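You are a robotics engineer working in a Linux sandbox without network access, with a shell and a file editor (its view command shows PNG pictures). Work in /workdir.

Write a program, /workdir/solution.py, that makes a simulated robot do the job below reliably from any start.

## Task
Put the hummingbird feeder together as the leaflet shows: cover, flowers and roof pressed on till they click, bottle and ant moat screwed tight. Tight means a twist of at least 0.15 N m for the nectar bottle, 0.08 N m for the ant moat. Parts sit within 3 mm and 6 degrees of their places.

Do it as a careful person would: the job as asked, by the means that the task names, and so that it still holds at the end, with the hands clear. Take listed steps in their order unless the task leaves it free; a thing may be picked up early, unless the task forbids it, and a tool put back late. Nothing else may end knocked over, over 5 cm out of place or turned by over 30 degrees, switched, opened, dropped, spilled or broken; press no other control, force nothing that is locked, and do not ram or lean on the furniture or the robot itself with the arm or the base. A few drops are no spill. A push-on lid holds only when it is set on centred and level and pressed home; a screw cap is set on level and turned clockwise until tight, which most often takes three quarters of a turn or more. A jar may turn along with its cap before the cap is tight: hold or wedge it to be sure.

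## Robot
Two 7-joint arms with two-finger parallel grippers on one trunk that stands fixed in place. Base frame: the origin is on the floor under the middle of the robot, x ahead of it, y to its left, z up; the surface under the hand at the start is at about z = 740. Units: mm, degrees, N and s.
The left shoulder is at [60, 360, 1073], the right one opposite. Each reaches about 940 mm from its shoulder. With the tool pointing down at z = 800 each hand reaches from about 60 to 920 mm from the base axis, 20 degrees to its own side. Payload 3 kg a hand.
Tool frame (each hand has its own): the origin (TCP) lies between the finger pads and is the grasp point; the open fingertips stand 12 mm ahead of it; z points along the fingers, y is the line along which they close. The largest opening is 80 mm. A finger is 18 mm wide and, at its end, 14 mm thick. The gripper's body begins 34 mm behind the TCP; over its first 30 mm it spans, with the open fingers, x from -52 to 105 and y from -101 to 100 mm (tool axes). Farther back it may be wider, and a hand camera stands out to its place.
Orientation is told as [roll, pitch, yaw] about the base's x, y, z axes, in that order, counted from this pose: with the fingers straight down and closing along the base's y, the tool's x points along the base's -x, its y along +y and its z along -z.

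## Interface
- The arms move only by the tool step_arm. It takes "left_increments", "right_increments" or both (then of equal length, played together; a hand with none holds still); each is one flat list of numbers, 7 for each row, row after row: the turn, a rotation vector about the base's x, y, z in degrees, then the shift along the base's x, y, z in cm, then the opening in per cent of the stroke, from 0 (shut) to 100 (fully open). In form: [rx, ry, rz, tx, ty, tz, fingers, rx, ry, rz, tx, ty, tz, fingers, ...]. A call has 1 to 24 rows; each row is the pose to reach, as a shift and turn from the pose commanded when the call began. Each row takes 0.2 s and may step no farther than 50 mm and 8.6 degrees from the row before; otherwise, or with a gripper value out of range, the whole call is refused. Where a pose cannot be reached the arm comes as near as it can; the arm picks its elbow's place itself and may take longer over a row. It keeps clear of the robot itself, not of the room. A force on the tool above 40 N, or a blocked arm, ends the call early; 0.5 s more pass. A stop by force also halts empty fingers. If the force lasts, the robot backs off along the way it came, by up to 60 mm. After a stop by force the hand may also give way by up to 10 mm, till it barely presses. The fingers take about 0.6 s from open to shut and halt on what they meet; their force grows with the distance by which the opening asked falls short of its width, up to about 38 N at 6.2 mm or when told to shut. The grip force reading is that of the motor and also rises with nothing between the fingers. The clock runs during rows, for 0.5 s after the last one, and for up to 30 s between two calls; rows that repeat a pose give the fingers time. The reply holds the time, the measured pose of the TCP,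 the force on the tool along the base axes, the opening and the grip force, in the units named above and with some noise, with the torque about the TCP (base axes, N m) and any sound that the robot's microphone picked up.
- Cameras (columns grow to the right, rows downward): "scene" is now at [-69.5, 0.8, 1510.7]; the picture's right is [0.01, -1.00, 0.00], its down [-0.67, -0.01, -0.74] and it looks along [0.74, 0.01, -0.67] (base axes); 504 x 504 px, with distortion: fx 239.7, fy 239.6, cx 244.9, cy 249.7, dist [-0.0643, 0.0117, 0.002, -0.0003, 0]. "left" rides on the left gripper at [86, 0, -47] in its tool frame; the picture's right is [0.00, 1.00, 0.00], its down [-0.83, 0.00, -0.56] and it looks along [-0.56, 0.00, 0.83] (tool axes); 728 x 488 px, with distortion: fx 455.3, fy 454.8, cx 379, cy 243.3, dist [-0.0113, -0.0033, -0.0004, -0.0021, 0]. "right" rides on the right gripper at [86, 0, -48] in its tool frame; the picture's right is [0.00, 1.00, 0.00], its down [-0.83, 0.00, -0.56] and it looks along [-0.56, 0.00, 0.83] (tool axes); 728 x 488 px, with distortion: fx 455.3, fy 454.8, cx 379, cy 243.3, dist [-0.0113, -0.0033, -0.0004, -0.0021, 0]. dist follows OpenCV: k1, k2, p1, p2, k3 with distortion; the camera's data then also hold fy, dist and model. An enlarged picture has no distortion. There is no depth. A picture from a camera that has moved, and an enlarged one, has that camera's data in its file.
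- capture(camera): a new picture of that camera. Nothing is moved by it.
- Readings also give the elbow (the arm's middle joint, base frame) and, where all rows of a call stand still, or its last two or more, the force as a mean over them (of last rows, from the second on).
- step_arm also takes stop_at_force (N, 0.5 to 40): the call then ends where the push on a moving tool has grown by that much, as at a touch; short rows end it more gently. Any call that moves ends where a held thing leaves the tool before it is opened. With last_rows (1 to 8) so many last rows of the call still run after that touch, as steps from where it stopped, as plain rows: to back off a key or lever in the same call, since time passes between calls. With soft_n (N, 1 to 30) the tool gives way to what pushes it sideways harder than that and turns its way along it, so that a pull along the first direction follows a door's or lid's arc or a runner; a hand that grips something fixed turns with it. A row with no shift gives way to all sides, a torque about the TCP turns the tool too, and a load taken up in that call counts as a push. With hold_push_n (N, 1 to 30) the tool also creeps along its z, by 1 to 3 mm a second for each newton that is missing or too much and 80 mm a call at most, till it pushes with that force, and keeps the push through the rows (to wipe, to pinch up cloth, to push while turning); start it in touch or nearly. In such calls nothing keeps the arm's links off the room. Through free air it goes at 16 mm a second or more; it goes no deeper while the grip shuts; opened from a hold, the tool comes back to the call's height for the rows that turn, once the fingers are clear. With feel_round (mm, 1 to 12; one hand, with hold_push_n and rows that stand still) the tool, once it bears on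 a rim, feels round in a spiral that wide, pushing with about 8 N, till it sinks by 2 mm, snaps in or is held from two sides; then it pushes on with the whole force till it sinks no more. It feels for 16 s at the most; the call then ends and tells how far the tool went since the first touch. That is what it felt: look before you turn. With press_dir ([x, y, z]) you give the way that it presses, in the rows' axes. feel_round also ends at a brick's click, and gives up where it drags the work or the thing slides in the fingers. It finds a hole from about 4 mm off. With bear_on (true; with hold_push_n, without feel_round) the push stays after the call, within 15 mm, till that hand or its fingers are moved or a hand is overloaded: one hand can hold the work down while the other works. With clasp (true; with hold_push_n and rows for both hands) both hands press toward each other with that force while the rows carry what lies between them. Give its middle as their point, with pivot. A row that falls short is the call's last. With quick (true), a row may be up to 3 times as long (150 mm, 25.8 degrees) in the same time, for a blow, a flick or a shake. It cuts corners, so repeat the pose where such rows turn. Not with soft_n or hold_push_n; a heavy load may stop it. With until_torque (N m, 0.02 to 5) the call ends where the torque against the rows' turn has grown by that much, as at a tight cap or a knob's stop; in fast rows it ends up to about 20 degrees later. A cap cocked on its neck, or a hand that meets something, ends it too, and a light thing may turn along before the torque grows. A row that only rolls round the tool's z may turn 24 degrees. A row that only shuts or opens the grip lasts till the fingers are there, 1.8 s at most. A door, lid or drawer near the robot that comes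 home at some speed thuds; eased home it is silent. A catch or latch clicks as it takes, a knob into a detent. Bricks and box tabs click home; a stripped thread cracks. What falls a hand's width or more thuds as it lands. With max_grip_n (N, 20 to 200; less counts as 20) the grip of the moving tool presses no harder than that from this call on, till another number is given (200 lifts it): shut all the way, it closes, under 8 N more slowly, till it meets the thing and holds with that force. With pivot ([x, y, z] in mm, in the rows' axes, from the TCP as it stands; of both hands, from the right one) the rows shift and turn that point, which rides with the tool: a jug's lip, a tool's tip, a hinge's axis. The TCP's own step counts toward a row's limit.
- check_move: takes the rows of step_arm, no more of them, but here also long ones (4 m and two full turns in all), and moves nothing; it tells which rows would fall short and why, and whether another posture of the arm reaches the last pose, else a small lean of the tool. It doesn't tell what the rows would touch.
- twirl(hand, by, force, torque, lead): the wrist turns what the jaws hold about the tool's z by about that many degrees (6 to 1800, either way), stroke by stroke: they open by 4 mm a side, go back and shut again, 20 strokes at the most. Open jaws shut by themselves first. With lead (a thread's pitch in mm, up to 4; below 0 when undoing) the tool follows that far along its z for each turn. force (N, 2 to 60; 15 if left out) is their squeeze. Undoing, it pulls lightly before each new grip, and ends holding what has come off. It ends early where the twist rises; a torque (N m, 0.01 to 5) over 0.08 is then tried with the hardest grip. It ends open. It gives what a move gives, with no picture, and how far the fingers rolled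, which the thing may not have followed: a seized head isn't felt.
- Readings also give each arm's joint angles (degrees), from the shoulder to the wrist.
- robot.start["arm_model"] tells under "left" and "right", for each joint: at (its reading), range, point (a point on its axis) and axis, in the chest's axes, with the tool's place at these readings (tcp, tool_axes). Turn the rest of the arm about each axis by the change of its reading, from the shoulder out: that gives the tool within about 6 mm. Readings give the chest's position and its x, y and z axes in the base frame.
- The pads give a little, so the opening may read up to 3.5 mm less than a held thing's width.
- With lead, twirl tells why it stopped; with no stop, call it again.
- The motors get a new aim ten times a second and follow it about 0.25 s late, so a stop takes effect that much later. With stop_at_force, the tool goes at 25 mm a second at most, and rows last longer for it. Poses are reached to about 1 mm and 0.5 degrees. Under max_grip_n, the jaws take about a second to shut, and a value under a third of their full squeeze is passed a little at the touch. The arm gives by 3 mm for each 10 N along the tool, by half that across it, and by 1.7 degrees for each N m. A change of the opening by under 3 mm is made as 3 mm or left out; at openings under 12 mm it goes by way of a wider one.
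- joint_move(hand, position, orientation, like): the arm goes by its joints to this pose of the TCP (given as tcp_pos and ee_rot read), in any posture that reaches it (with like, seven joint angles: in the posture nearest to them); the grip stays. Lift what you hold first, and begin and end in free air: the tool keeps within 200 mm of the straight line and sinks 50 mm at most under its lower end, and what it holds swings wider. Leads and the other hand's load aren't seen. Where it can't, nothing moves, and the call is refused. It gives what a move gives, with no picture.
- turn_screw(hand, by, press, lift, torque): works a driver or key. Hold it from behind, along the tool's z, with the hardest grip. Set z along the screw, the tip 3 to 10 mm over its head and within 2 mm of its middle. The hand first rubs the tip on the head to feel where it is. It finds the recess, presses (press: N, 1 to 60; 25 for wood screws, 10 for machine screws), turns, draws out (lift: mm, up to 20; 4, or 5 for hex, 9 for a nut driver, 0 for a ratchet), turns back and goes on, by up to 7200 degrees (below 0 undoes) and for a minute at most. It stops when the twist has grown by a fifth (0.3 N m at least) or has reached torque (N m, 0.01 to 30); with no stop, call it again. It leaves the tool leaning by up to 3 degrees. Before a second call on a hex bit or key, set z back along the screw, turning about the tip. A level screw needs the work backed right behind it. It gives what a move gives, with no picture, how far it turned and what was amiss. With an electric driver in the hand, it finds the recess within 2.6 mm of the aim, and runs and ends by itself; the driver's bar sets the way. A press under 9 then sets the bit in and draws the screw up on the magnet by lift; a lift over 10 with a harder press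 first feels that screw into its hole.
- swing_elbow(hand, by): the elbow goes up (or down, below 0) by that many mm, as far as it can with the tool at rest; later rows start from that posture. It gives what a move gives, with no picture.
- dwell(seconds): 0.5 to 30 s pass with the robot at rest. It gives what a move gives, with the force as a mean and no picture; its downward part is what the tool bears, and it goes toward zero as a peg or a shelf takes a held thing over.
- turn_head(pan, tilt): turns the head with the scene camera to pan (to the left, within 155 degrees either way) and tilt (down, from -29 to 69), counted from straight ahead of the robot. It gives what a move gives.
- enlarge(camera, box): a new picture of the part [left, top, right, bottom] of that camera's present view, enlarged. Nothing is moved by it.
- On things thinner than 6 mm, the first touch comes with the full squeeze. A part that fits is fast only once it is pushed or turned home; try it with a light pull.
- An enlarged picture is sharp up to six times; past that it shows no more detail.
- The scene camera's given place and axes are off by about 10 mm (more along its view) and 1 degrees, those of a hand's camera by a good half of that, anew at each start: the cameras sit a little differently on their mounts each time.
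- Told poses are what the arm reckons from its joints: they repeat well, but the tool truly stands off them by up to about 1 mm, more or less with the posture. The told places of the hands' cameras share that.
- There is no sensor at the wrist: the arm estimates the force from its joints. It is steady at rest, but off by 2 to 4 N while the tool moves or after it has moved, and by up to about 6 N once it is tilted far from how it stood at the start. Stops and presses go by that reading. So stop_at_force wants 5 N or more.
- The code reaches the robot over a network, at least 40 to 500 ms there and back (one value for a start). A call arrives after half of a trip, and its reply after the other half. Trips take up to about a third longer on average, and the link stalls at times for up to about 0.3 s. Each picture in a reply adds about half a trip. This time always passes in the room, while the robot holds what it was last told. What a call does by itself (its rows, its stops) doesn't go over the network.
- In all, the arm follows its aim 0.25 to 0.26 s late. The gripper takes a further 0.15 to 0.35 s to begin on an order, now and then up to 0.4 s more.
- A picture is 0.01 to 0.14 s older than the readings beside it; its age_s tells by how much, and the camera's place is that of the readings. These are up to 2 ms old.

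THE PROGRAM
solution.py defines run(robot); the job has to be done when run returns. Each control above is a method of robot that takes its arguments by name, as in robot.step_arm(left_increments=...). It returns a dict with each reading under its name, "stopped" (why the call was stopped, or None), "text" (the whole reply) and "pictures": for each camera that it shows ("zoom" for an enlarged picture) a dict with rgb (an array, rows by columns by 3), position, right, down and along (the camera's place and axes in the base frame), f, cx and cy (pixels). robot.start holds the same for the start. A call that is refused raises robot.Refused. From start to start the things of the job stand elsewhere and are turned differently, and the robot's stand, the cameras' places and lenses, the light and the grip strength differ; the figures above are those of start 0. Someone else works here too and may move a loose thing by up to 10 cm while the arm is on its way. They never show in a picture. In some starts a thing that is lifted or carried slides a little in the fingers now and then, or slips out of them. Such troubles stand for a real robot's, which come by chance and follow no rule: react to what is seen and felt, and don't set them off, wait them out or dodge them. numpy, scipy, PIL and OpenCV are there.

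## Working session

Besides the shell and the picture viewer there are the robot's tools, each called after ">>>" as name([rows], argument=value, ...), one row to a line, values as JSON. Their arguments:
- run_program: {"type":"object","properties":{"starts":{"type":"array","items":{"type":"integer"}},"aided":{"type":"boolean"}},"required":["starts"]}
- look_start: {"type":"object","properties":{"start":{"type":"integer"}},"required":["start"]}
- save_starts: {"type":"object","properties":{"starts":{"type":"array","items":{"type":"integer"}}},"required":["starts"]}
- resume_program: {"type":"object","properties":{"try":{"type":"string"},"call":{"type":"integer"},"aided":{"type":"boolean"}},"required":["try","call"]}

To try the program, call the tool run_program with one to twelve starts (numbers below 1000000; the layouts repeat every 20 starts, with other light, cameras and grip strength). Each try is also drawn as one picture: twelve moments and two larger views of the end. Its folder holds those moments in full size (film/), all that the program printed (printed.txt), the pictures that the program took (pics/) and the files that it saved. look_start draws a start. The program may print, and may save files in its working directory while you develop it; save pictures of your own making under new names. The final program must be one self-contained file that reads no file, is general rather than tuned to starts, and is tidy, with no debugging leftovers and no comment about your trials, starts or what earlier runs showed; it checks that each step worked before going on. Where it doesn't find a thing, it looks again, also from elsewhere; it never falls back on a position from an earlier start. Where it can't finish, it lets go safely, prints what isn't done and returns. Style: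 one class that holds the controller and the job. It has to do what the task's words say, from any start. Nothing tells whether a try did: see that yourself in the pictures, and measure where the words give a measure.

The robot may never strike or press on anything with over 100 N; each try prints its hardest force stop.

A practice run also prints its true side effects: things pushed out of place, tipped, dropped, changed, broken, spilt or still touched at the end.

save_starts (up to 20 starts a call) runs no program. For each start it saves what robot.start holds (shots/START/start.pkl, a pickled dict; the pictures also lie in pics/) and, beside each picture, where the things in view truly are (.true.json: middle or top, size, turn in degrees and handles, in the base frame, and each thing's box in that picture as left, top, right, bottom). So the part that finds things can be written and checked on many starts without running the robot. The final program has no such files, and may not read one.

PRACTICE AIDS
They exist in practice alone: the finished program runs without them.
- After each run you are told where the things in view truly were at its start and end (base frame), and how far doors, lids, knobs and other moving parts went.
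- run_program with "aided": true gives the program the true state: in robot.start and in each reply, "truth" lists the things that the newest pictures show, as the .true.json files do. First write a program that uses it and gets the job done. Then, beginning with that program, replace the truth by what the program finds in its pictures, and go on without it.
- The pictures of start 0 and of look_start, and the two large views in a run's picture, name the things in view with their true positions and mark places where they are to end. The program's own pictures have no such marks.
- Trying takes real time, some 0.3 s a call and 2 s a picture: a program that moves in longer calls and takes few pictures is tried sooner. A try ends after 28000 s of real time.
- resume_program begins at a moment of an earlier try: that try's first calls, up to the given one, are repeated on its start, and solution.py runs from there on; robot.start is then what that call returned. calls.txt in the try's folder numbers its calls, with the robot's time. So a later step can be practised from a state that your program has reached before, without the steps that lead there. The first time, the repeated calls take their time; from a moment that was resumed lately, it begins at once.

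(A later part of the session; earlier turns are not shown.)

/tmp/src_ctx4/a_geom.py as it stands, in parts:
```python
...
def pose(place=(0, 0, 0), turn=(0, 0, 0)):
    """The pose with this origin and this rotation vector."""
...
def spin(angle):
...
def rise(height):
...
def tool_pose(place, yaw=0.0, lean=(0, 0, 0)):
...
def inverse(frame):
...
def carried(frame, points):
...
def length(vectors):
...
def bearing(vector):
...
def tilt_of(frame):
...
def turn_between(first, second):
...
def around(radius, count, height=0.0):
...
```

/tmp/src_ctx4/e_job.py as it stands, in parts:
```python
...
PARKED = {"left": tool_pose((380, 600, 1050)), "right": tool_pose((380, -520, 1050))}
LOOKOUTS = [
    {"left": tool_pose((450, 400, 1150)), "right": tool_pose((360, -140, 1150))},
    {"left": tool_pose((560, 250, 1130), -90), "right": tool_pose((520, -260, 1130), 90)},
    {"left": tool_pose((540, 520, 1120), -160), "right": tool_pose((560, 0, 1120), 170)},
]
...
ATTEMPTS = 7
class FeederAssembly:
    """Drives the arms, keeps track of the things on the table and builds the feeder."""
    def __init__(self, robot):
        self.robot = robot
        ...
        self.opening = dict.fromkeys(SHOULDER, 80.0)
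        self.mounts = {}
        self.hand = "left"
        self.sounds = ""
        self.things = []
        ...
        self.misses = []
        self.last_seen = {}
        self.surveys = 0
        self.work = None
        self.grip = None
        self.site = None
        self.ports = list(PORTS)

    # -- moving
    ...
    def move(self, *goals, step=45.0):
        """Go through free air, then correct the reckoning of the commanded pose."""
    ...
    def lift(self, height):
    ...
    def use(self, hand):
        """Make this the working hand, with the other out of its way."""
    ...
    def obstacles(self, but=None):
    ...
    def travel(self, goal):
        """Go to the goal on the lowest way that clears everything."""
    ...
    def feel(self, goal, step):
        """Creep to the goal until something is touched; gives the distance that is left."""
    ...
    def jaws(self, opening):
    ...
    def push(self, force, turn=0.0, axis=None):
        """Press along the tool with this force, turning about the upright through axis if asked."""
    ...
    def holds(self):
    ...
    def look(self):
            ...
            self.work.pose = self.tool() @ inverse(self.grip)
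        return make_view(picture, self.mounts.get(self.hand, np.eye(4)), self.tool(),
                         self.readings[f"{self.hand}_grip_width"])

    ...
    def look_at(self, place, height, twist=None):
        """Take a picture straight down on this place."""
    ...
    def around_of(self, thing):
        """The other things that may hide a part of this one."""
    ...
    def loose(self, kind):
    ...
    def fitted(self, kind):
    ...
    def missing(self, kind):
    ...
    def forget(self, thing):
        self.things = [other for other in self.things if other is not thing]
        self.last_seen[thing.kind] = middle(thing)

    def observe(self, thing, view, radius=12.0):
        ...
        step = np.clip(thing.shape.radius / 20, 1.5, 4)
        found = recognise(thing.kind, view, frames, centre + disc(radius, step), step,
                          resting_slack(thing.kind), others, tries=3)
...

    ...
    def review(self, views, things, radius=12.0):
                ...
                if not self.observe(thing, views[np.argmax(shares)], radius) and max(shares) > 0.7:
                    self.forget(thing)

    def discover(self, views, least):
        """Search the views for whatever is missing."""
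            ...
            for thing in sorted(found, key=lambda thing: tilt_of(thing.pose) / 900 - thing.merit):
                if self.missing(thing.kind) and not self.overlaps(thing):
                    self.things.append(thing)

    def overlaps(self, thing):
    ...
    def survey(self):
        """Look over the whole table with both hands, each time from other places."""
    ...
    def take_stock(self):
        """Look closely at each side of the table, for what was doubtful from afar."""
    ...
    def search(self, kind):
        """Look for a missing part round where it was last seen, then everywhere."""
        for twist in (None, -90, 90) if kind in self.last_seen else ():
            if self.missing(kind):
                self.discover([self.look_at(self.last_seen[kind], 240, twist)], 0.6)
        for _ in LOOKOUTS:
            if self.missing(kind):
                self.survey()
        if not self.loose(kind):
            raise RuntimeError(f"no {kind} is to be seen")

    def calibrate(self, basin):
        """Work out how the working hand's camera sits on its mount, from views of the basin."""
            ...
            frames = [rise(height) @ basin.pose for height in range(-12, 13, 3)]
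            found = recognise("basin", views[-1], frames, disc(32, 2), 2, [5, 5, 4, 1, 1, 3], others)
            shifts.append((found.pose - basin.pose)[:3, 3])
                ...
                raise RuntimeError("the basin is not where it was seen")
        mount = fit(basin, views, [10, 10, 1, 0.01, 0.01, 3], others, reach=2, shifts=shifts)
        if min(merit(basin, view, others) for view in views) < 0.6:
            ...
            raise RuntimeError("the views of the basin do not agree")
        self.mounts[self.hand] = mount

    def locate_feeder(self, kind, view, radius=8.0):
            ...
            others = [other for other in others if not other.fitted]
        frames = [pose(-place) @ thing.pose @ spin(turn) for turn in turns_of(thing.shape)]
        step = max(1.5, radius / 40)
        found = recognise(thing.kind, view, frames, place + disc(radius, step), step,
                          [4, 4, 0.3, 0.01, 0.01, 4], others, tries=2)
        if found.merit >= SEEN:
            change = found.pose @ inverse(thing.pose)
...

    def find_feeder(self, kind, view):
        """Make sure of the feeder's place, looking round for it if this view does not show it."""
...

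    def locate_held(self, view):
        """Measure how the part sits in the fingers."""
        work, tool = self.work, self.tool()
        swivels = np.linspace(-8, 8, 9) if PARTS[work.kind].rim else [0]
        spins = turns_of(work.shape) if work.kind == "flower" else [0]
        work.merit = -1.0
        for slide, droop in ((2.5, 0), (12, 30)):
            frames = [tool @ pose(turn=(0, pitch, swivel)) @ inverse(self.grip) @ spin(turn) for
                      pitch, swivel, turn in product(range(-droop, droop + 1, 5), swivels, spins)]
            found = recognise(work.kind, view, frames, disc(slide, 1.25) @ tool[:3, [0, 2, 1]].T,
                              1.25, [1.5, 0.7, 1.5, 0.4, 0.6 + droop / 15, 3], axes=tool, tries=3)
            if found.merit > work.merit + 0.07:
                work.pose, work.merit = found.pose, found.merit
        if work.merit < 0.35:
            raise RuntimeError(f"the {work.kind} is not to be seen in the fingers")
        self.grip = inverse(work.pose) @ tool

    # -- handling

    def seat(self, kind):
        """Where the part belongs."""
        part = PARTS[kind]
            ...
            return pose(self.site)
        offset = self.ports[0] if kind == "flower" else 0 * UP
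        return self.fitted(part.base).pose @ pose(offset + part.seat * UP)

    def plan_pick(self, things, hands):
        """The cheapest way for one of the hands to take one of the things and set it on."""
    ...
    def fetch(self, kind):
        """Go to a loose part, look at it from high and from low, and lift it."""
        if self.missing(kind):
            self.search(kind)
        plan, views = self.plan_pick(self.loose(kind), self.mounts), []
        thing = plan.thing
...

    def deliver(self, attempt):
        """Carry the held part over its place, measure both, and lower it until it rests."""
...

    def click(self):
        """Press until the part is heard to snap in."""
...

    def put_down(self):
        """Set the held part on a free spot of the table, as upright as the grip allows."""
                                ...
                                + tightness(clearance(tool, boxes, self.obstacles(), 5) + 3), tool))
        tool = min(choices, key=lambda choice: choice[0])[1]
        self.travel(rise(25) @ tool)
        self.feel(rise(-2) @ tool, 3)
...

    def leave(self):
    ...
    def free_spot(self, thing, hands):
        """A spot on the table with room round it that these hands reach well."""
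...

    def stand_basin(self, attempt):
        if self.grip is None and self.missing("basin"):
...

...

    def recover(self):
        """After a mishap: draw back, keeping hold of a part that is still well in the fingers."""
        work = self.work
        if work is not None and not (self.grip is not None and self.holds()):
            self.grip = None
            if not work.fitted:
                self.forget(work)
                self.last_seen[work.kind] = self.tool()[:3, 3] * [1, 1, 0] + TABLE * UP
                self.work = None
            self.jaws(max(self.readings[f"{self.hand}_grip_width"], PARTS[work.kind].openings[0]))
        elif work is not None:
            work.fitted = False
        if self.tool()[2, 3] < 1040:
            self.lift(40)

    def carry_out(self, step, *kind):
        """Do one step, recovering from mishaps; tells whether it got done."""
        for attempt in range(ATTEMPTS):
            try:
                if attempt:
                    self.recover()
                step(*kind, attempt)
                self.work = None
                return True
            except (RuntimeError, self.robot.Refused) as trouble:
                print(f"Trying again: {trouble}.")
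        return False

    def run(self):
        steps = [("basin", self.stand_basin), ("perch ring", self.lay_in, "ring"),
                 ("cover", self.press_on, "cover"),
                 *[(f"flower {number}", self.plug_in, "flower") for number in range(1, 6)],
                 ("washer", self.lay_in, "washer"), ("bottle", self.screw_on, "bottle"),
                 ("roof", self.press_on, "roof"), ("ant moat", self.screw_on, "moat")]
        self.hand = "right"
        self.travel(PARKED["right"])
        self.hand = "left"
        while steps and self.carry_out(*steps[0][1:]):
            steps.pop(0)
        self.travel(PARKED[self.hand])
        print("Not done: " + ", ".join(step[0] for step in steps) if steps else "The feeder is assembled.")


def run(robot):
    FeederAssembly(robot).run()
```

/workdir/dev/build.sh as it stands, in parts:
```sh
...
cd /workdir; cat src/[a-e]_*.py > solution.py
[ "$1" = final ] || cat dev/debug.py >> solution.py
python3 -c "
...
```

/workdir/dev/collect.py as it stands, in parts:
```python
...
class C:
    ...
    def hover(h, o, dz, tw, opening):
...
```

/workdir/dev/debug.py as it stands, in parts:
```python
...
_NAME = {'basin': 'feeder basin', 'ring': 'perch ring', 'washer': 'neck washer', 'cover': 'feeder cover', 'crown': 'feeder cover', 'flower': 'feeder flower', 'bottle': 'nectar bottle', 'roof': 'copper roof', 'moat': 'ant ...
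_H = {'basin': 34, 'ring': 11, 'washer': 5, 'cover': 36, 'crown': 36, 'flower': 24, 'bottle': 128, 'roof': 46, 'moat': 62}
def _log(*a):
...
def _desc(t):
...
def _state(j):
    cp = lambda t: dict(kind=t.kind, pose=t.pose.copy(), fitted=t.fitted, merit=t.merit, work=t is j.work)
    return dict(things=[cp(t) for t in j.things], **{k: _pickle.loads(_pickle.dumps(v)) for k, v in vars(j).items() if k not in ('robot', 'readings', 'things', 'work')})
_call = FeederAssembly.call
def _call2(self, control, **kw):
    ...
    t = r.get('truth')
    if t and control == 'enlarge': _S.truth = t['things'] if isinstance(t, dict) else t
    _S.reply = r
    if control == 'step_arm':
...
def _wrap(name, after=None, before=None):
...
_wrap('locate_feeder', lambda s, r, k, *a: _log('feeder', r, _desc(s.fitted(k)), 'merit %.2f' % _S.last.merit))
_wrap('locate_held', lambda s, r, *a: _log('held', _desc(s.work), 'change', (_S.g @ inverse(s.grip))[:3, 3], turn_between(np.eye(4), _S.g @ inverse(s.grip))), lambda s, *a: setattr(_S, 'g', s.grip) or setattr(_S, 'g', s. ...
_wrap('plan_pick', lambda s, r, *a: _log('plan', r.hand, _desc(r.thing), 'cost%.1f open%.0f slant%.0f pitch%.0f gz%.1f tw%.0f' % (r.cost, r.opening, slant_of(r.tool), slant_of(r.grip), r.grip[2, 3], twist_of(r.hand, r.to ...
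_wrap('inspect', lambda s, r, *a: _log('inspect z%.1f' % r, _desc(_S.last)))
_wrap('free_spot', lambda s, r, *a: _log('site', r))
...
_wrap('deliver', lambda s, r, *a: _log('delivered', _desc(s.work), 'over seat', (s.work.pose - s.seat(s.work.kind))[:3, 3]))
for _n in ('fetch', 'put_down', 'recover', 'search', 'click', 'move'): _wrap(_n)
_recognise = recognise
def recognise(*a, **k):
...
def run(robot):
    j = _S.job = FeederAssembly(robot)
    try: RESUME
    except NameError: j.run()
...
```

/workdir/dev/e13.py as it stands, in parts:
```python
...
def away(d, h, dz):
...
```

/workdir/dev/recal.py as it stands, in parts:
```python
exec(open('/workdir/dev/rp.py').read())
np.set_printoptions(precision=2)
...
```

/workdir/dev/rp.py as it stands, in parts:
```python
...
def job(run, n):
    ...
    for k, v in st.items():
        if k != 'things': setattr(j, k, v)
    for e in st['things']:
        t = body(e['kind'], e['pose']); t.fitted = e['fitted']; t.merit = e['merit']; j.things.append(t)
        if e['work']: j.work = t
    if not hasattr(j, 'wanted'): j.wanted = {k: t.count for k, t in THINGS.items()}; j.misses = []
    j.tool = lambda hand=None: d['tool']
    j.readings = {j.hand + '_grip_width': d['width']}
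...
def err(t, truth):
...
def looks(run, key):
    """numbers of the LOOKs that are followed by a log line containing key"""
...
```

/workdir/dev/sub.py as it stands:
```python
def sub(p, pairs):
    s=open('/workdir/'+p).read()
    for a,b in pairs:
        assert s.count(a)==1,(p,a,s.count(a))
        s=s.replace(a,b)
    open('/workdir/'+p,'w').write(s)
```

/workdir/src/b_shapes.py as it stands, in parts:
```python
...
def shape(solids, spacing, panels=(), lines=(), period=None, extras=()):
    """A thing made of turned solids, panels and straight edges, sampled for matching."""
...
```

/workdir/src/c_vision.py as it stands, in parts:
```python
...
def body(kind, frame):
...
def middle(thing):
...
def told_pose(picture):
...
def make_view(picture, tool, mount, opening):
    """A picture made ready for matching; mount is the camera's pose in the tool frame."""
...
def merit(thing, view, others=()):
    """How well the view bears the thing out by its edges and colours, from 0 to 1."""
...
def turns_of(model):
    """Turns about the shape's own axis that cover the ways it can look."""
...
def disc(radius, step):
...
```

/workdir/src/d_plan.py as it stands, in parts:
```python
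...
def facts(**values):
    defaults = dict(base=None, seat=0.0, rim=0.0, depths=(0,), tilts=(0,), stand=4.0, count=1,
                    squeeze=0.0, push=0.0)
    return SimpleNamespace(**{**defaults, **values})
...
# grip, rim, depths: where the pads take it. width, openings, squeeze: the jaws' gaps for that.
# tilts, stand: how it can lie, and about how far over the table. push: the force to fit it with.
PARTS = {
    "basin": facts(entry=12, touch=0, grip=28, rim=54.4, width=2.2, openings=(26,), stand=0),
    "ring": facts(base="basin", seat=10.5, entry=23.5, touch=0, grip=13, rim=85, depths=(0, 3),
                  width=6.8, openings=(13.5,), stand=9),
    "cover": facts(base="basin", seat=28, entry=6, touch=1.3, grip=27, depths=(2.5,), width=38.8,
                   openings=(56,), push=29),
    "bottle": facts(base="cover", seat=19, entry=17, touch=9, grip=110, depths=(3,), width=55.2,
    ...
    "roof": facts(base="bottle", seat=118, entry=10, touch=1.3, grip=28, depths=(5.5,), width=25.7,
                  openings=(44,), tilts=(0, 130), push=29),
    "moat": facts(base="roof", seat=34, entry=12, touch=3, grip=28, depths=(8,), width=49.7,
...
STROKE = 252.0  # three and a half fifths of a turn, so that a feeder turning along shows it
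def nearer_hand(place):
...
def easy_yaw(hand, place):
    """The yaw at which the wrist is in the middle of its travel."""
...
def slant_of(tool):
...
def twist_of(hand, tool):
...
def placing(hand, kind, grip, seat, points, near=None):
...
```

```bash
cd /workdir
cat > /tmp/e.py <<'E'
exec(open('dev/sub.py').read())
sub('src/e_job.py',[
('''        self.mounts = {}
''','''        self.mounts = {hand: inverse(self.tool(hand)) @ told_pose(robot.start["pictures"][hand])
                       for hand in SHOULDER}
        self.calibrated = []
'''),
('''        self.last_seen = {}
''','''        self.leads = []
        self.blanks = []
'''),
('''        self.ports = list(PORTS)
''','''        self.flowers = 0
'''),
('''make_view(picture, self.mounts.get(self.hand, np.eye(4)), self.tool(),
''','''make_view(picture, self.tool(), self.mounts[self.hand],
'''),
('''        self.last_seen[thing.kind] = middle(thing)
''','''        self.leads.append(thing)
'''),
('found = recognise(thing.kind, view, frames, centre','found = recognise(thing, view, frames, centre'),
('''                if self.missing(thing.kind) and not self.overlaps(thing):
                    self.things.append(thing)
''','''                blanks = sum(length(middle(thing) - place) < 15 for place in self.blanks)
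                if self.missing(thing.kind) and blanks < 2 and not self.overlaps(thing):
                    self.things.append(thing)
'''),
('''        for twist in (None, -90, 90) if kind in self.last_seen else ():
            if self.missing(kind):
                self.discover([self.look_at(self.last_seen[kind], 240, twist)], 0.6)
        for _ in LOOKOUTS:
            if self.missing(kind):
                self.survey()
''','''        places = [middle(lead) * [1, 1, 0] + TABLE * UP for lead in self.leads if lead.kind == kind]
        self.leads = [lead for lead in self.leads if lead.kind != kind]
        for place, twist in product(places[::-1][:2], (None, -90, 90)):
            if self.missing(kind):
                self.use(nearer_hand(place))
                self.discover([self.look_at(place, 240, twist)], 0.6)
        for _ in LOOKOUTS:
            if not self.loose(kind):
                self.survey()
'''),
('recognise("basin", views[-1]','recognise(basin, views[-1]'),
('''        mount = fit(basin, views, [10, 10, 1, 0.01, 0.01, 3]''','''        mount = fit(basin, views, [10, 10, 0.1, 0.01, 0.01, 3]'''),
('''        self.mounts[self.hand] = mount
''','''        self.mounts[self.hand] = self.mounts[self.hand] @ mount
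        self.calibrated.append(self.hand)
'''),
('''        frames = [pose(-place) @ thing.pose @ spin(turn) for turn in turns_of(thing.shape)]
        step = max(1.5, radius / 40)
        found = recognise(thing.kind, view, frames, place + disc(radius, step), step,
                          [4, 4, 0.3, 0.01, 0.01, 4], others, tries=2)''',
'''        frames = [pose(-place) @ thing.pose @ spin(turn) for turn in turns_of(thing.shape)
                  if abs(turn) < 40 or radius > 20]
        step = max(1.5, radius / 40)
        found = recognise(thing, view, frames, place + disc(radius, step), step,
                          [4, 4, 0.1, 0.01, 0.01, 4], others, tries=2)'''),
('''        offset = self.ports[0] if kind''','''        offset = PORTS[self.flowers] if kind'''),
('self.plan_pick(self.loose(kind), self.mounts), []','self.plan_pick(self.loose(kind), self.calibrated), []'),
('''                self.forget(thing)
                raise RuntimeError(f"the {kind} is not where it was seen")''','''                self.forget(thing)
                self.blanks.append(before)
                raise RuntimeError(f"the {kind} is not where it was seen")'''),
])
s=open('src/e_job.py').read()
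def cut(a,b,new):
    global s
    i,k=s.index(a),s.index(b); s=s[:i]+new+s[k:]
cut('    def locate_held(self','    # -- handling','''    def locate_held(self, view):
        """Measure how the part sits in the fingers; tells whether the view shows it there.

        One view gives no depth, so the part is taken to have slid along the fingers, if at all.
        """
        work, tool = self.work, self.tool()
        if PARTS[work.kind].rim:
            turns = [(0, 0, swivel) for swivel in range(-8, 9, 2)]
            shifts, slack = disc(2.5, 1.25) @ tool[:3, [0, 2, 1]].T, [1.5, 0.7, 1.5, 0.4, 0.6, 3]
        else:
            turns = [(0, 0, 0)]
            shifts, slack = np.outer(np.arange(-2, 12), tool[:3, 2]), [0.15, 0.15, 3, 0.1, 0.2, 3]
        spins = range(-36, 36, 6) if work.kind == "flower" else [0]
        frames = [tool @ pose(turn=turn) @ inverse(self.grip) @ spin(angle)
                  for turn, angle in product(turns, spins)]
        found = recognise(work, view, frames, shifts, 1.25, slack, axes=tool, tries=3)
        if found.merit >= 0.35:
            work.pose, self.grip = found.pose, inverse(found.pose) @ tool
        return found.merit >= 0.35

''')
cut('    def deliver(self','    def click(self','''    def hover(self):
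        """Carry the held part over its place and measure both; gives the tool's pose at home."""
        kind, part = self.work.kind, PARTS[self.work.kind]
        over, near = rise(part.entry + (85 if part.rim else 45)), None
        for _ in range(4):
            plan = placing(self.hand, kind, self.grip, self.seat(kind), self.obstacles(), near)
            if plan.cost > 35:
                break
            shift = (over @ plan.tool - self.tool())[:3, 3]
            if near is not None and length(shift) < 14 and length(turn_between(near, plan.tool)) < 12:
                self.move(over @ plan.tool)
                return plan.tool
            self.travel(over @ plan.tool)
            near = self.tool()
            if part.base:
                view = self.look()
                if not self.holds() or not self.locate_held(view) and part.squeeze:
                    self.grip = None
                    raise RuntimeError(f"the {kind} has slipped out")
                if not self.find_feeder(part.base, view):
                    near = None
        self.put_down()
        raise RuntimeError(f"the {kind} needs another grip")

    def deliver(self):
        """Lower the held part until it rests on its place, probing round if it meets a rim."""
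        work, part, home = self.work, PARTS[self.work.kind], self.hover()
        for nudge in [0 * UP, *around(2.2, 6)[[0, 3, 1, 4, 2, 5]] @ self.tool()[:3, :3].T * [1, 1, 0]]:
            tool = pose(nudge) @ home
            self.move(rise(part.entry + 4) @ tool, step=20.0)
            height = self.feel(rise(part.touch - 2.5) @ tool, 2) + part.touch - 2.5
            work.pose = self.tool() @ inverse(self.grip)
            if not self.holds():
                raise RuntimeError(f"the {work.kind} has slipped out")
            if height < (part.touch + part.entry) / 2 or not part.base:
                work.fitted = True
                return
            self.move(rise(max(part.entry + 4, height + 2)) @ tool)
        self.lift(20)
        self.put_down()
        raise RuntimeError(f"the {work.kind} stops {height:.1f} mm over its place")

    def measure(self, view, gap):
        """Find the part on its place, at most gap above it; tells whether the view shows it there."""
        work, seat = self.work, self.seat(self.work.kind)
        frames = [rise(height) @ seat @ spin(turn) for height in np.arange(0, gap + 1, 2.0)
                  for turn in turns_of(work.shape)]
        found = recognise(work, view, frames, disc(6, 1), 1.2, [3, 3, 2, 2, 2, 6],
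                          self.around_of(work), tries=3)
        x, y, z = (found.pose - seat)[:3, 3]
        if found.merit < 0.4 or np.hypot(x, y) > 3 or z > gap + 3 or tilt_of(found.pose) > 6 + gap:
            return False
        work.pose = pose((x, y, z if gap else 0)) @ seat @ spin(
            bearing((inverse(seat) @ found.pose)[:3, 0]))
        return True

    def inspect(self, gap=0.0, view=None):
        """Check that the part is on its place, at most gap above it, from up to three sides."""
        work, part = self.work, PARTS[self.work.kind]
        for twist in (None, -80, 80):
            top = carried(self.seat(work.kind), work.shape.height * UP)
            view = view or self.look_at(top, 170 if part.rim else 105, twist)
            if self.find_feeder(work.kind if part.hides else part.base, view) and self.measure(view, gap):
                return
            view = None
        work.fitted = False
        raise RuntimeError(f"the {work.kind} is not on its place")

''')
cut('    def stand_basin(self','    def recover(self','''    def stand_basin(self, kind):
        """Stand the basin where both hands reach it, and calibrate their cameras on it."""
        if self.work is None:
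            self.search(kind)
            basin = self.loose(kind)[0]
            if not self.calibrated:
                self.use(nearer_hand(middle(basin)))
                self.calibrate(basin)
            self.site = self.free_spot(basin, SHOULDER)
            if length(basin.pose[:3, 3] - self.site) > 15:
                self.fetch(kind)
        if self.grip is not None:
            self.deliver()
            self.work.fitted = False
            self.leave()
        basin, self.work = self.loose(kind)[0], None
        for hand in SHOULDER:
            if hand not in self.calibrated:
                self.use(hand)
                self.calibrate(basin)
        basin.fitted = True
        self.take_stock()

    def set_on(self, kind):
        """Bring the part to its place, unless it is there already."""
        if self.work is None:
            self.fetch(kind)
        if not self.work.fitted:
            self.sounds = ""
            self.deliver()

    def lay_in(self, kind):
        self.set_on(kind)
        self.leave()
        self.inspect()

    def press_on(self, kind):
        self.set_on(kind)
        self.click()
        self.leave()
        self.inspect()

    def plug_in(self, kind):
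        """Let a flower into its port and press it home with the shut fingers."""
        self.set_on(kind)
        self.leave()
        self.inspect(gap=4)
        if "snap" not in self.sounds:
            top = carried(self.work.pose, self.work.shape.height * UP)
            yaw = easy_yaw(self.hand, top) + twist_of(self.hand, self.tool())
            tool = tool_pose(top + 12.5 * UP, yaw)
            self.opening[self.hand] = 0.0
            self.move(rise(40) @ tool, rise(8) @ tool)
            self.feel(rise(-4) @ tool, 2)
            self.click()
            self.leave()
            self.opening[self.hand] = 40.0
            self.inspect()
        self.things = [thing for thing in self.things if thing is not self.work]
        self.flowers += 1
        self.wanted[kind] -= 1
        self.fitted("cover").shape = COVERS[self.flowers]

    def screw_on(self, kind):
        """Turn the part clockwise, pressing down, until it takes the whole feeder round with it.

        The push sets the twist at which the basin slips on the table, about twice what is asked.
        """
        self.set_on(kind)
        work, part, firm = self.work, PARTS[kind], False
        if self.grip is not None and slant_of(self.tool()) < 8:
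            self.push(10, -STROKE, self.seat(kind)[:3, 3])
        for _ in range(12):
            self.grip = None
            self.jaws(part.openings[0])
            self.lift(50)
            place = carried(work.pose, (part.grip + part.depths[0]) * UP)
            yaw = easy_yaw(self.hand, place) + STROKE / 2
            self.travel(tool_pose(place + 60 * UP, yaw))
            view, before = self.look(), self.fitted("cover").pose
            if not self.find_feeder("cover", view):
                firm = False
                continue
            along = abs(turn_between(before, self.fitted("cover").pose)[2])
            self.inspect(part.touch + 2, view)
            if firm and along > 15 and (work.pose - self.seat(kind))[2, 3] < 3:
                return
            tool = tool_pose(carried(work.pose, (part.grip + part.depths[0]) * UP), yaw)
            self.travel(rise(45) @ tool)
            if self.feel(tool, 5) > 2.5:
                raise RuntimeError(f"the fingers met something at the {kind}")
            self.jaws(0.0)
            firm = self.holds() and self.push(part.push, -STROKE) and self.holds()
        raise RuntimeError(f"the {kind} does not get tight")

''')
cut('    def recover(self','def run(robot)','''    def recover(self):
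        """After a mishap: draw back, keeping hold of a part that is still well in the fingers."""
        work = self.work
        if work is not None and not (self.grip is not None and self.holds()):
            if self.grip is not None:
                work.pose = self.tool() @ inverse(self.grip)
            self.grip = None
            if not work.fitted:
                self.forget(work)
                self.work = None
            self.jaws(max(self.readings[f"{self.hand}_grip_width"], PARTS[work.kind].openings[0]))
        elif work is not None:
            work.fitted = False
        if self.tool()[2, 3] < 1040:
            self.lift(40)

    def withdraw(self, _):
        """Set down whatever is still held and take the hand away."""
        if self.grip is not None:
            self.put_down()
        self.travel(PARKED[self.hand])

    def carry_out(self, step, kind=None):
        """Do one step, recovering from mishaps; tells whether it got done."""
        for attempt in range(ATTEMPTS):
            try:
                if attempt:
                    self.recover()
                step(kind)
                self.work = None
                return True
            except (RuntimeError, ValueError, self.robot.Refused) as trouble:
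                print(f"Mishap: {trouble}.")
        return False

    def run(self):
        steps = [(self.stand_basin, "basin"), (self.lay_in, "ring"), (self.press_on, "cover"),
                 *[(self.plug_in, "flower")] * 5, (self.lay_in, "washer"), (self.screw_on, "bottle"),
                 (self.press_on, "roof"), (self.screw_on, "moat")]
        while steps and self.carry_out(*steps[0]):
            steps.pop(0)
        self.carry_out(self.withdraw)
        if steps:
            print("Not done: " + ", ".join(kind for _, kind in steps))
        else:
            print("The feeder is assembled.")


''')
s=s.replace('''        self.hand = "left"
        self.sounds''','''        self.hand = "right"
        self.sounds''')
s=s.replace('''        if self.missing(kind):
            self.search(kind)
        plan, views''','''        self.search(kind)
        plan, views''')
s=s.replace('''        tool = min(choices, key=lambda choice: choice[0])[1]
''','''        if not choices:
            raise RuntimeError(f"there is no way to put the {work.kind} down")
        tool = min(choices, key=lambda choice: choice[0])[1]
''')
open('src/e_job.py','w').write(s)
sub('src/d_plan.py',[
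('squeeze=0.0, push=0.0)','squeeze=0.0, push=0.0, hides=False)'),
('openings=(56,), push=29)','openings=(56,), push=29, hides=True)'),
('tilts=(0, 130), push=29)','tilts=(0, 130), push=29, hides=True)'),
('''push: the force to fit it with.
''','''push: the force to fit it with.
# hides: whether it hides its base from above.
'''),
])
sub('dev/debug.py',[
("""    if t and control == 'enlarge': _S.truth = t['things'] if isinstance(t, dict) else t
""","""    if t: _S.truth = t['things'] if isinstance(t, dict) else t
    if t and self.grip is not None and control == 'step_arm':
        w = self.work; c = [o for o in _S.truth if o['name'] == _NAME[w.kind]]; tool = self.tool()
        if c:
            o = min(c, key=lambda o: length(tool[:3, 3] - o['centre'])); p = carried(inverse(tool), o['centre'])
            if getattr(_S, 'w', None) is not w or length(p - _S.p) > 1.6 or abs(o['tilt'] - _S.tl) > 1.5:
                _log('INHAND', w.kind, 'true', p, 'believed', carried(inverse(self.grip), UP * _H[w.kind] / 2), 'tilt', o['tilt'], 'slant%.0f z%.0f' % (slant_of(tool), tool[2, 3])); _S.w, _S.p, _S.tl = w, p, o['tilt']
"""),
("lambda s, r, *a: _log('held', _desc(s.work),","lambda s, r, *a: _log('held', r, 'm%.2f' % _S.last.merit, _desc(s.work),"),
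("_wrap('inspect', lambda s, r, *a: _log('inspect z%.1f' % r, _desc(_S.last)))","_wrap('measure', lambda s, r, *a: _log('measure', r, (_S.last.pose - s.seat(s.work.kind))[:3, 3], _desc(_S.last)))"),
("for _n in ('fetch',","for _n in ('inspect', 'hover', 'screw_on', 'fetch',"),
("cp = lambda t: dict(kind=t.kind,","cp = lambda t: dict(kind=t.kind, work=t is j.work,"),
(" merit=t.merit, work=t is j.work)"," merit=t.merit)"),
("return dict(things=[cp(t) for t in j.things],","return dict(things=[cp(t) for t in j.things], leads=[cp(t) for t in j.leads],"),
("('robot', 'readings', 'things', 'work')","('robot', 'readings', 'things', 'work', 'leads')"),
("""            if k != 'things': setattr(j, k, v)
        for d in st['things']:
            t = body(d['kind'], d['pose']); t.fitted = d['fitted']; j.things.append(t)
        resume(j)""","""            if k not in ('things', 'leads'): setattr(j, k, v)
        for key in ('things', 'leads'):
            for d in st[key]:
                t = body(d['kind'], d['pose']); t.fitted = d['fitted']; t.merit = d['merit']; getattr(j, key).append(t)
                if t.kind == 'cover': t.shape = COVERS[j.flowers]
                if d['work']: j.work = t
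        skip = [sum(t.fitted and t is not j.work for t in j.things) + j.flowers]
        _co = j.carry_out
        def co(step, *a):
            skip[0] -= 1
            return True if skip[0] >= 0 else _co(step, *a)
        j.carry_out = co
        j.run()"""),
("    j = _S.job = FeederAssembly(robot)\n","    if 'RESUME' in globals(): robot.start['pictures'] = {h: dict(rgb=np.zeros((488, 728, 3)), right=(1, 0, 0), down=(0, 1, 0), along=(0, 0, 1), position=(0, 0, 0)) for h in SHOULDER}\n    j = _S.job = FeederAssembly(robot)\n"),
])
sub('dev/rp.py',[
("        if k != 'things': setattr(j, k, v)\n","        if k != 'things': setattr(j, k, v)\n    j.leads = []; j.flowers = st.get('flowers', 5 - len(st.get('ports', ())))\n"),
("        if e['work']: j.work = t\n","        if e['work']: j.work = t\n        if t.kind == 'cover': t.shape = COVERS[j.flowers]\n"),
])
E
python3 /tmp/e.py
cat > dev/resume.sh <<'E'
#!/bin/bash
# dev/resume.sh RUN_DIR CALL : builds solution.py that goes on from the step that began at that call
cd /workdir; dev/build.sh
python3 - "$1" "$2" <<'P'
import sys,base64
b=open('runs/%s/v/state_c%s.pkl'%(sys.argv[1],sys.argv[2]),'rb').read()
open('solution.py','a').write('\nimport base64\nRESUME=_pickle.loads(base64.b64decode(%r))\n'%base64.b64encode(b))
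P
E
chmod +x dev/resume.sh; dev/build.sh
cat > dev/t_held.py <<'E'
exec(open('/workdir/dev/rp.py').read())
for run in sys.argv[1:]:
    for n in looks(run,' held '):
        j,v=job(run,n)
        if j.grip is None or j.work.kind=='basin': continue
        g=j.grip; t0=time.time(); e0=err(j.work,v.truth)[0]
        ok=j.locate_held(v)
        e,o=err(j.work,v.truth)
        print(run,n,j.work.kind,ok,'m%.2f'%merit(j.work,v),'ERR',e0,'->',e,'T%.1f/%d'%(tilt_of(j.work.pose),o['tilt'] if o else -1),'chg',(g@inverse(j.grip))[:3,3],turn_between(np.eye(4),g@inverse(j.grip)),'%.1fs'%(time.time()-t0))
E
python3 dev/t_held.py 023_0 023_4 023_10 023_11 | cut -c1-200 | head -50
```

```text
1532 solution.py
023_0 20 ring True m0.80 ERR [ 0.8 -0.3  1.3] -> [ 0.8 -0.9  0.3] T0.6/1 chg [ 0.5 -0.5 -1. ] [-0.7  0.2 -0.2] 0.4s
023_0 24 cover True m0.60 ERR [ 0.3 -2.1  1.1] -> [ 0.2 -1.9  0.4] T0.1/0 chg [ 0.2  0.1 -0.7] [0.1 0.  0. ] 0.1s
023_0 28 flower True m0.71 ERR [-0.9 -0.7 -1.1] -> [-0.8 -0.8  0. ] T0.5/0 chg [ 0.1 -0.1  1.1] [-0.5 -0.3 -0.6] 0.1s
023_0 33 flower True m0.78 ERR [-0.2 -0.4 -1.1] -> [-0.2 -0.5  0.5] T0.7/0 chg [-0.1 -0.1  1.6] [-0.5  0.3 -1.3] 0.1s
023_0 38 flower True m0.87 ERR [ 0.7 -0.5 -1. ] -> [ 0.7 -0.5  0.1] T0.3/0 chg [-0.1 -0.1  1. ] [-0.1  0.3 -1.1] 0.1s
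023_0 43 flower True m0.82 ERR [-0.9 -1.2 -0.9] -> [-0.9 -1.2 -0.2] T0.7/0 chg [ 0.  -0.1  0.7] [-0.6  0.  -0.8] 0.2s
023_0 48 flower True m0.85 ERR [ 0.7 -1.  -0.4] -> [ 0.7 -1.1  0.8] T0.8/0 chg [-0.  -0.2  1.2] [-0.6 -0.  -1.3] 0.2s
023_4 20 ring True m0.63 ERR [0.  0.  1.6] -> [-0.4  0.4  0.7] T0.6/0 chg [-0.4 -0.2 -0.9] [ 0.5 -0.4  0.1] 0.4s
023_4 24 cover True m0.77 ERR [ 0.1 -1.1  1.6] -> [ 0.2 -1.1 -0.8] T0.2/0 chg [-0.  -0.  -2.3] [0.  0.3 0.3] 0.1s
023_4 28 flower True m0.49 ERR [ 1.4  0.7 -0.4] -> [ 1.3  0.4 -1.3] T0.4/0 chg [ 0.3 -0.2 -0.9] [-0.3 -0.2 -0.7] 0.2s
023_4 33 flower True m0.41 ERR [ 0.   0.5 -0.6] -> [ 0.2  0.2 -1.5] T0.5/0 chg [-0.1 -0.4 -0.9] [-0.3  0.2  0.2] 0.2s
023_4 38 flower True m0.54 ERR [-0.7 -0.2 -0.2] -> [-0.5 -0.2 -1.1] T0.1/0 chg [-0.2 -0.2 -0.9] [-0.   0.4  1.8] 0.2s
023_4 43 flower True m0.46 ERR [-0.   1.2 -1. ] -> [ 0.1  0.9 -2.4] T0.4/0 chg [ 0.4 -0.2 -1.3] [-0.3 -0.2 -2.3] 0.2s
023_4 48 flower True m0.65 ERR [-0.4  0.1 -0.2] -> [ 0.3 -1.1 -1.8] T0.3/2 chg [-1.4 -0.3 -1.5] [0.1 0.2 0.2] 0.2s
023_10 25 ring True m0.78 ERR [-0.  -1.1  1.7] -> [-0.1  0.4  1.3] T0.2/0 chg [-1.4  0.5 -0.4] [-0.1 -0.2  0.5] 0.4s
023_10 29 cover True m0.54 ERR [-0.9  0.4  1.1] -> [-0.9  0.7  0.6] T0.1/0 chg [-0.2  0.2 -0.5] [-0. -0. -0.] 0.1s
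023_10 33 flower True m0.76 ERR [-0.7 -0.1 -0.3] -> [-0.5  0.   0.4] T0.3/0 chg [0.  0.2 0.7] [ 0.1 -0.  -1.8] 0.2s
023_10 38 flower True m0.66 ERR [-0.7 -0.7  0. ] -> [-0.7 -0.5  0.7] T0.4/0 chg [0.2 0.2 0.7] [ 0.1 -0.2 -1.2] 0.2s
023_10 43 flower True m0.67 ERR [-1.9 -0.2  1. ] -> [-2.  -0.1 -1.1] T0.4/1 chg [ 0.1  0.  -2.1] [-0.2  0.1  4.8] 0.2s
023_10 48 flower True m0.51 ERR [ 1.  -1.8  0.9] -> [ 1.  -1.2 -0.3] T0.5/1 chg [-0.8  0.  -1.2] [0.3 0.5 6.5] 0.2s
023_10 49 flower True m0.60 ERR [-0.4  4.7 -0.7] -> [-0.4  4.5 -1.1] T0.9/4 chg [ 0.2  0.3 -0.4] [  0.8  -0.1 -17.1] 0.2s
023_10 54 flower True m0.69 ERR [ 2.7 -2.1  0.9] -> [ 1.5 -1.1 -1.2] T1.0/4 chg [-1.6  0.6 -2. ] [ -0.8   0.6 -19.3] 0.2s
023_11 20 ring True m0.81 ERR [0.1 0.2 1.5] -> [-0.   0.4  0.6] T0.3/0 chg [-0.1 -0.1 -0.9] [-0.  -0.4 -0.6] 0.4s
023_11 27 cover True m0.65 ERR [0.2 0.5 0.2] -> [ 0.2  0.7 -0.4] T0.2/0 chg [-0.1  0.1 -0.6] [ 0.1 -0.1 -0.1] 0.1s
023_11 31 flower True m0.76 ERR [ 0.3  0.3 -0.8] -> [ 0.4  0.2 -1.1] T0.3/0 chg [ 0.  -0.1 -0.3] [-0.1  0.  -0.9] 0.2s
023_11 32 flower True m0.80 ERR [-2.1 -1.8 -2.4] -> [-2.1 -1.9 -3.4] T0.5/1 chg [ 0.1  0.  -1. ] [ 0.1 -0.   0.2] 0.2s
023_11 33 flower True m0.79 ERR [-2.7 -2.5 -2.4] -> [-2.8 -2.5 -3.1] T0.5/2 chg [ 0.  -0.1 -0.7] [-0.1 -0.   5.5] 0.2s
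023_11 34 flower True m0.75 ERR [-1.5 -2.2 -3.7] -> [-1.9 -2.2 -4.1] T0.2/3 chg [-0.2 -0.4 -0.4] [-0.6 -0.3  5.1] 0.2s
023_11 35 flower True m0.64 ERR [-1.2 -2.  -2.4] -> [-1.6 -2.1 -3.9] T0.7/3 chg [-0.1 -0.5 -1.4] [-0.6 -0.1 -3. ] 0.2s
023_11 36 flower True m0.79 ERR [-0.4 -1.4 -1.6] -> [-0.6 -1.2 -1.3] T0.2/3 chg [-0.1  0.1  0.3] [-0.  -0.5  1.9] 0.2s
023_11 41 flower True m0.72 ERR [-0.1  1.4 -0.9] -> [-0.1  1.2 -1.6] T0.3/0 chg [-0.2 -0.1 -0.7] [-0.1  0.1 -1.6] 0.2s
023_11 42 flower True m0.80 ERR [ 0.9 -4.5 -3.3] -> [ 1.  -4.3 -3.8] T0.3/0 chg [ 0.2  0.1 -0.5] [ 0.2 -0.1 -3.1] 0.2s
023_11 51 flower True m0.74 ERR [-0.   1.   0.3] -> [ 0.1  1.  -1.1] T0.4/0 chg [ 0.2 -0.1 -1.5] [ -0.3  -0.  -19.6] 0.2s
023_11 56 flower True m0.60 ERR [-0.6 -0.3 -0.2] -> [-0.3 -0.3  0.3] T0.5/0 chg [-0.4  0.   0.5] [0.2 0.5 0.2] 0.2s
023_11 57 flower True m0.59 ERR [-5.   2.4 -1.2] -> [-4.5  2.5 -1.9] T0.6/11 chg [-0.6 -0.2 -0.7] [-0.6  0.4 -9.7] 0.2s
023_11 58 flower True m0.62 ERR [-0.5  2.8 -0.1] -> [-1.1  2.6 -1.8] T0.5/2 chg [ 0.5  0.2 -1.7] [-0.4  0.1 -1.6] 0.2s
023_11 59 flower True m0.58 ERR [-1.1  2.4 -0.7] -> [-1.3  2.1 -1.2] T0.5/2 chg [ 0.1  0.3 -0.5] [-0.2  0.1 -0.7] 0.2s
023_11 60 flower True m0.61 ERR [-1.4  2.9 -0. ] -> [-1.9  2.7 -1.8] T0.3/2 chg [ 0.4  0.2 -1.8] [-0.2  0.1 -3.8] 0.2s
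023_11 65 flower True m0.43 ERR [ 0.1 -0.7  2.2] -> [ 0.3 -0.2  0.5] T1.4/3 chg [-0.7  0.1 -1.6] [-0.8  0.9 21.4] 0.2s
023_11 66 flower True m0.51 ERR [-0.2 -1.6  1.5] -> [-0.1 -1.5  0.8] T0.5/0 chg [-0.   0.1 -0.7] [-0.1  0.1 -0.4] 0.2s
023_11 67 flower True m0.49 ERR [ 0.  -1.8  1.6] -> [ 0.1 -1.8  1. ] T0.1/0 chg [ 0.1  0.1 -0.6] [-0.1 -0.2  0.1] 0.2s
023_11 68 flower True m0.53 ERR [-1.  -2.8  1.4] -> [-0.8 -2.6  0.5] T0.7/1 chg [ 0.   0.3 -0.9] [  0.2  -0.4 -10.8] 0.2s
023_11 69 flower True m0.50 ERR [-0.7 -2.2  1.9] -> [-0.6 -2.1  0.9] T0.9/1 chg [-0.1 -0.  -1. ] [-0.6 -0.  16.7] 0.2s
023_11 70 flower True m0.51 ERR [-0.9 -2.7  2. ] -> [-0.9 -2.6  1.2] T0.8/1 chg [-0.1 -0.1 -0.9] [-0.7  0.3 16. ] 0.2s
023_11 91 flower True m0.53 ERR [ 0.5 -1.7 -1.2] -> [ 0.3 -0.1 -2.5] T3.9/173 chg [-1.7  1.  -1.2] [ 3.8  0.6 -2.5] 0.1s
```

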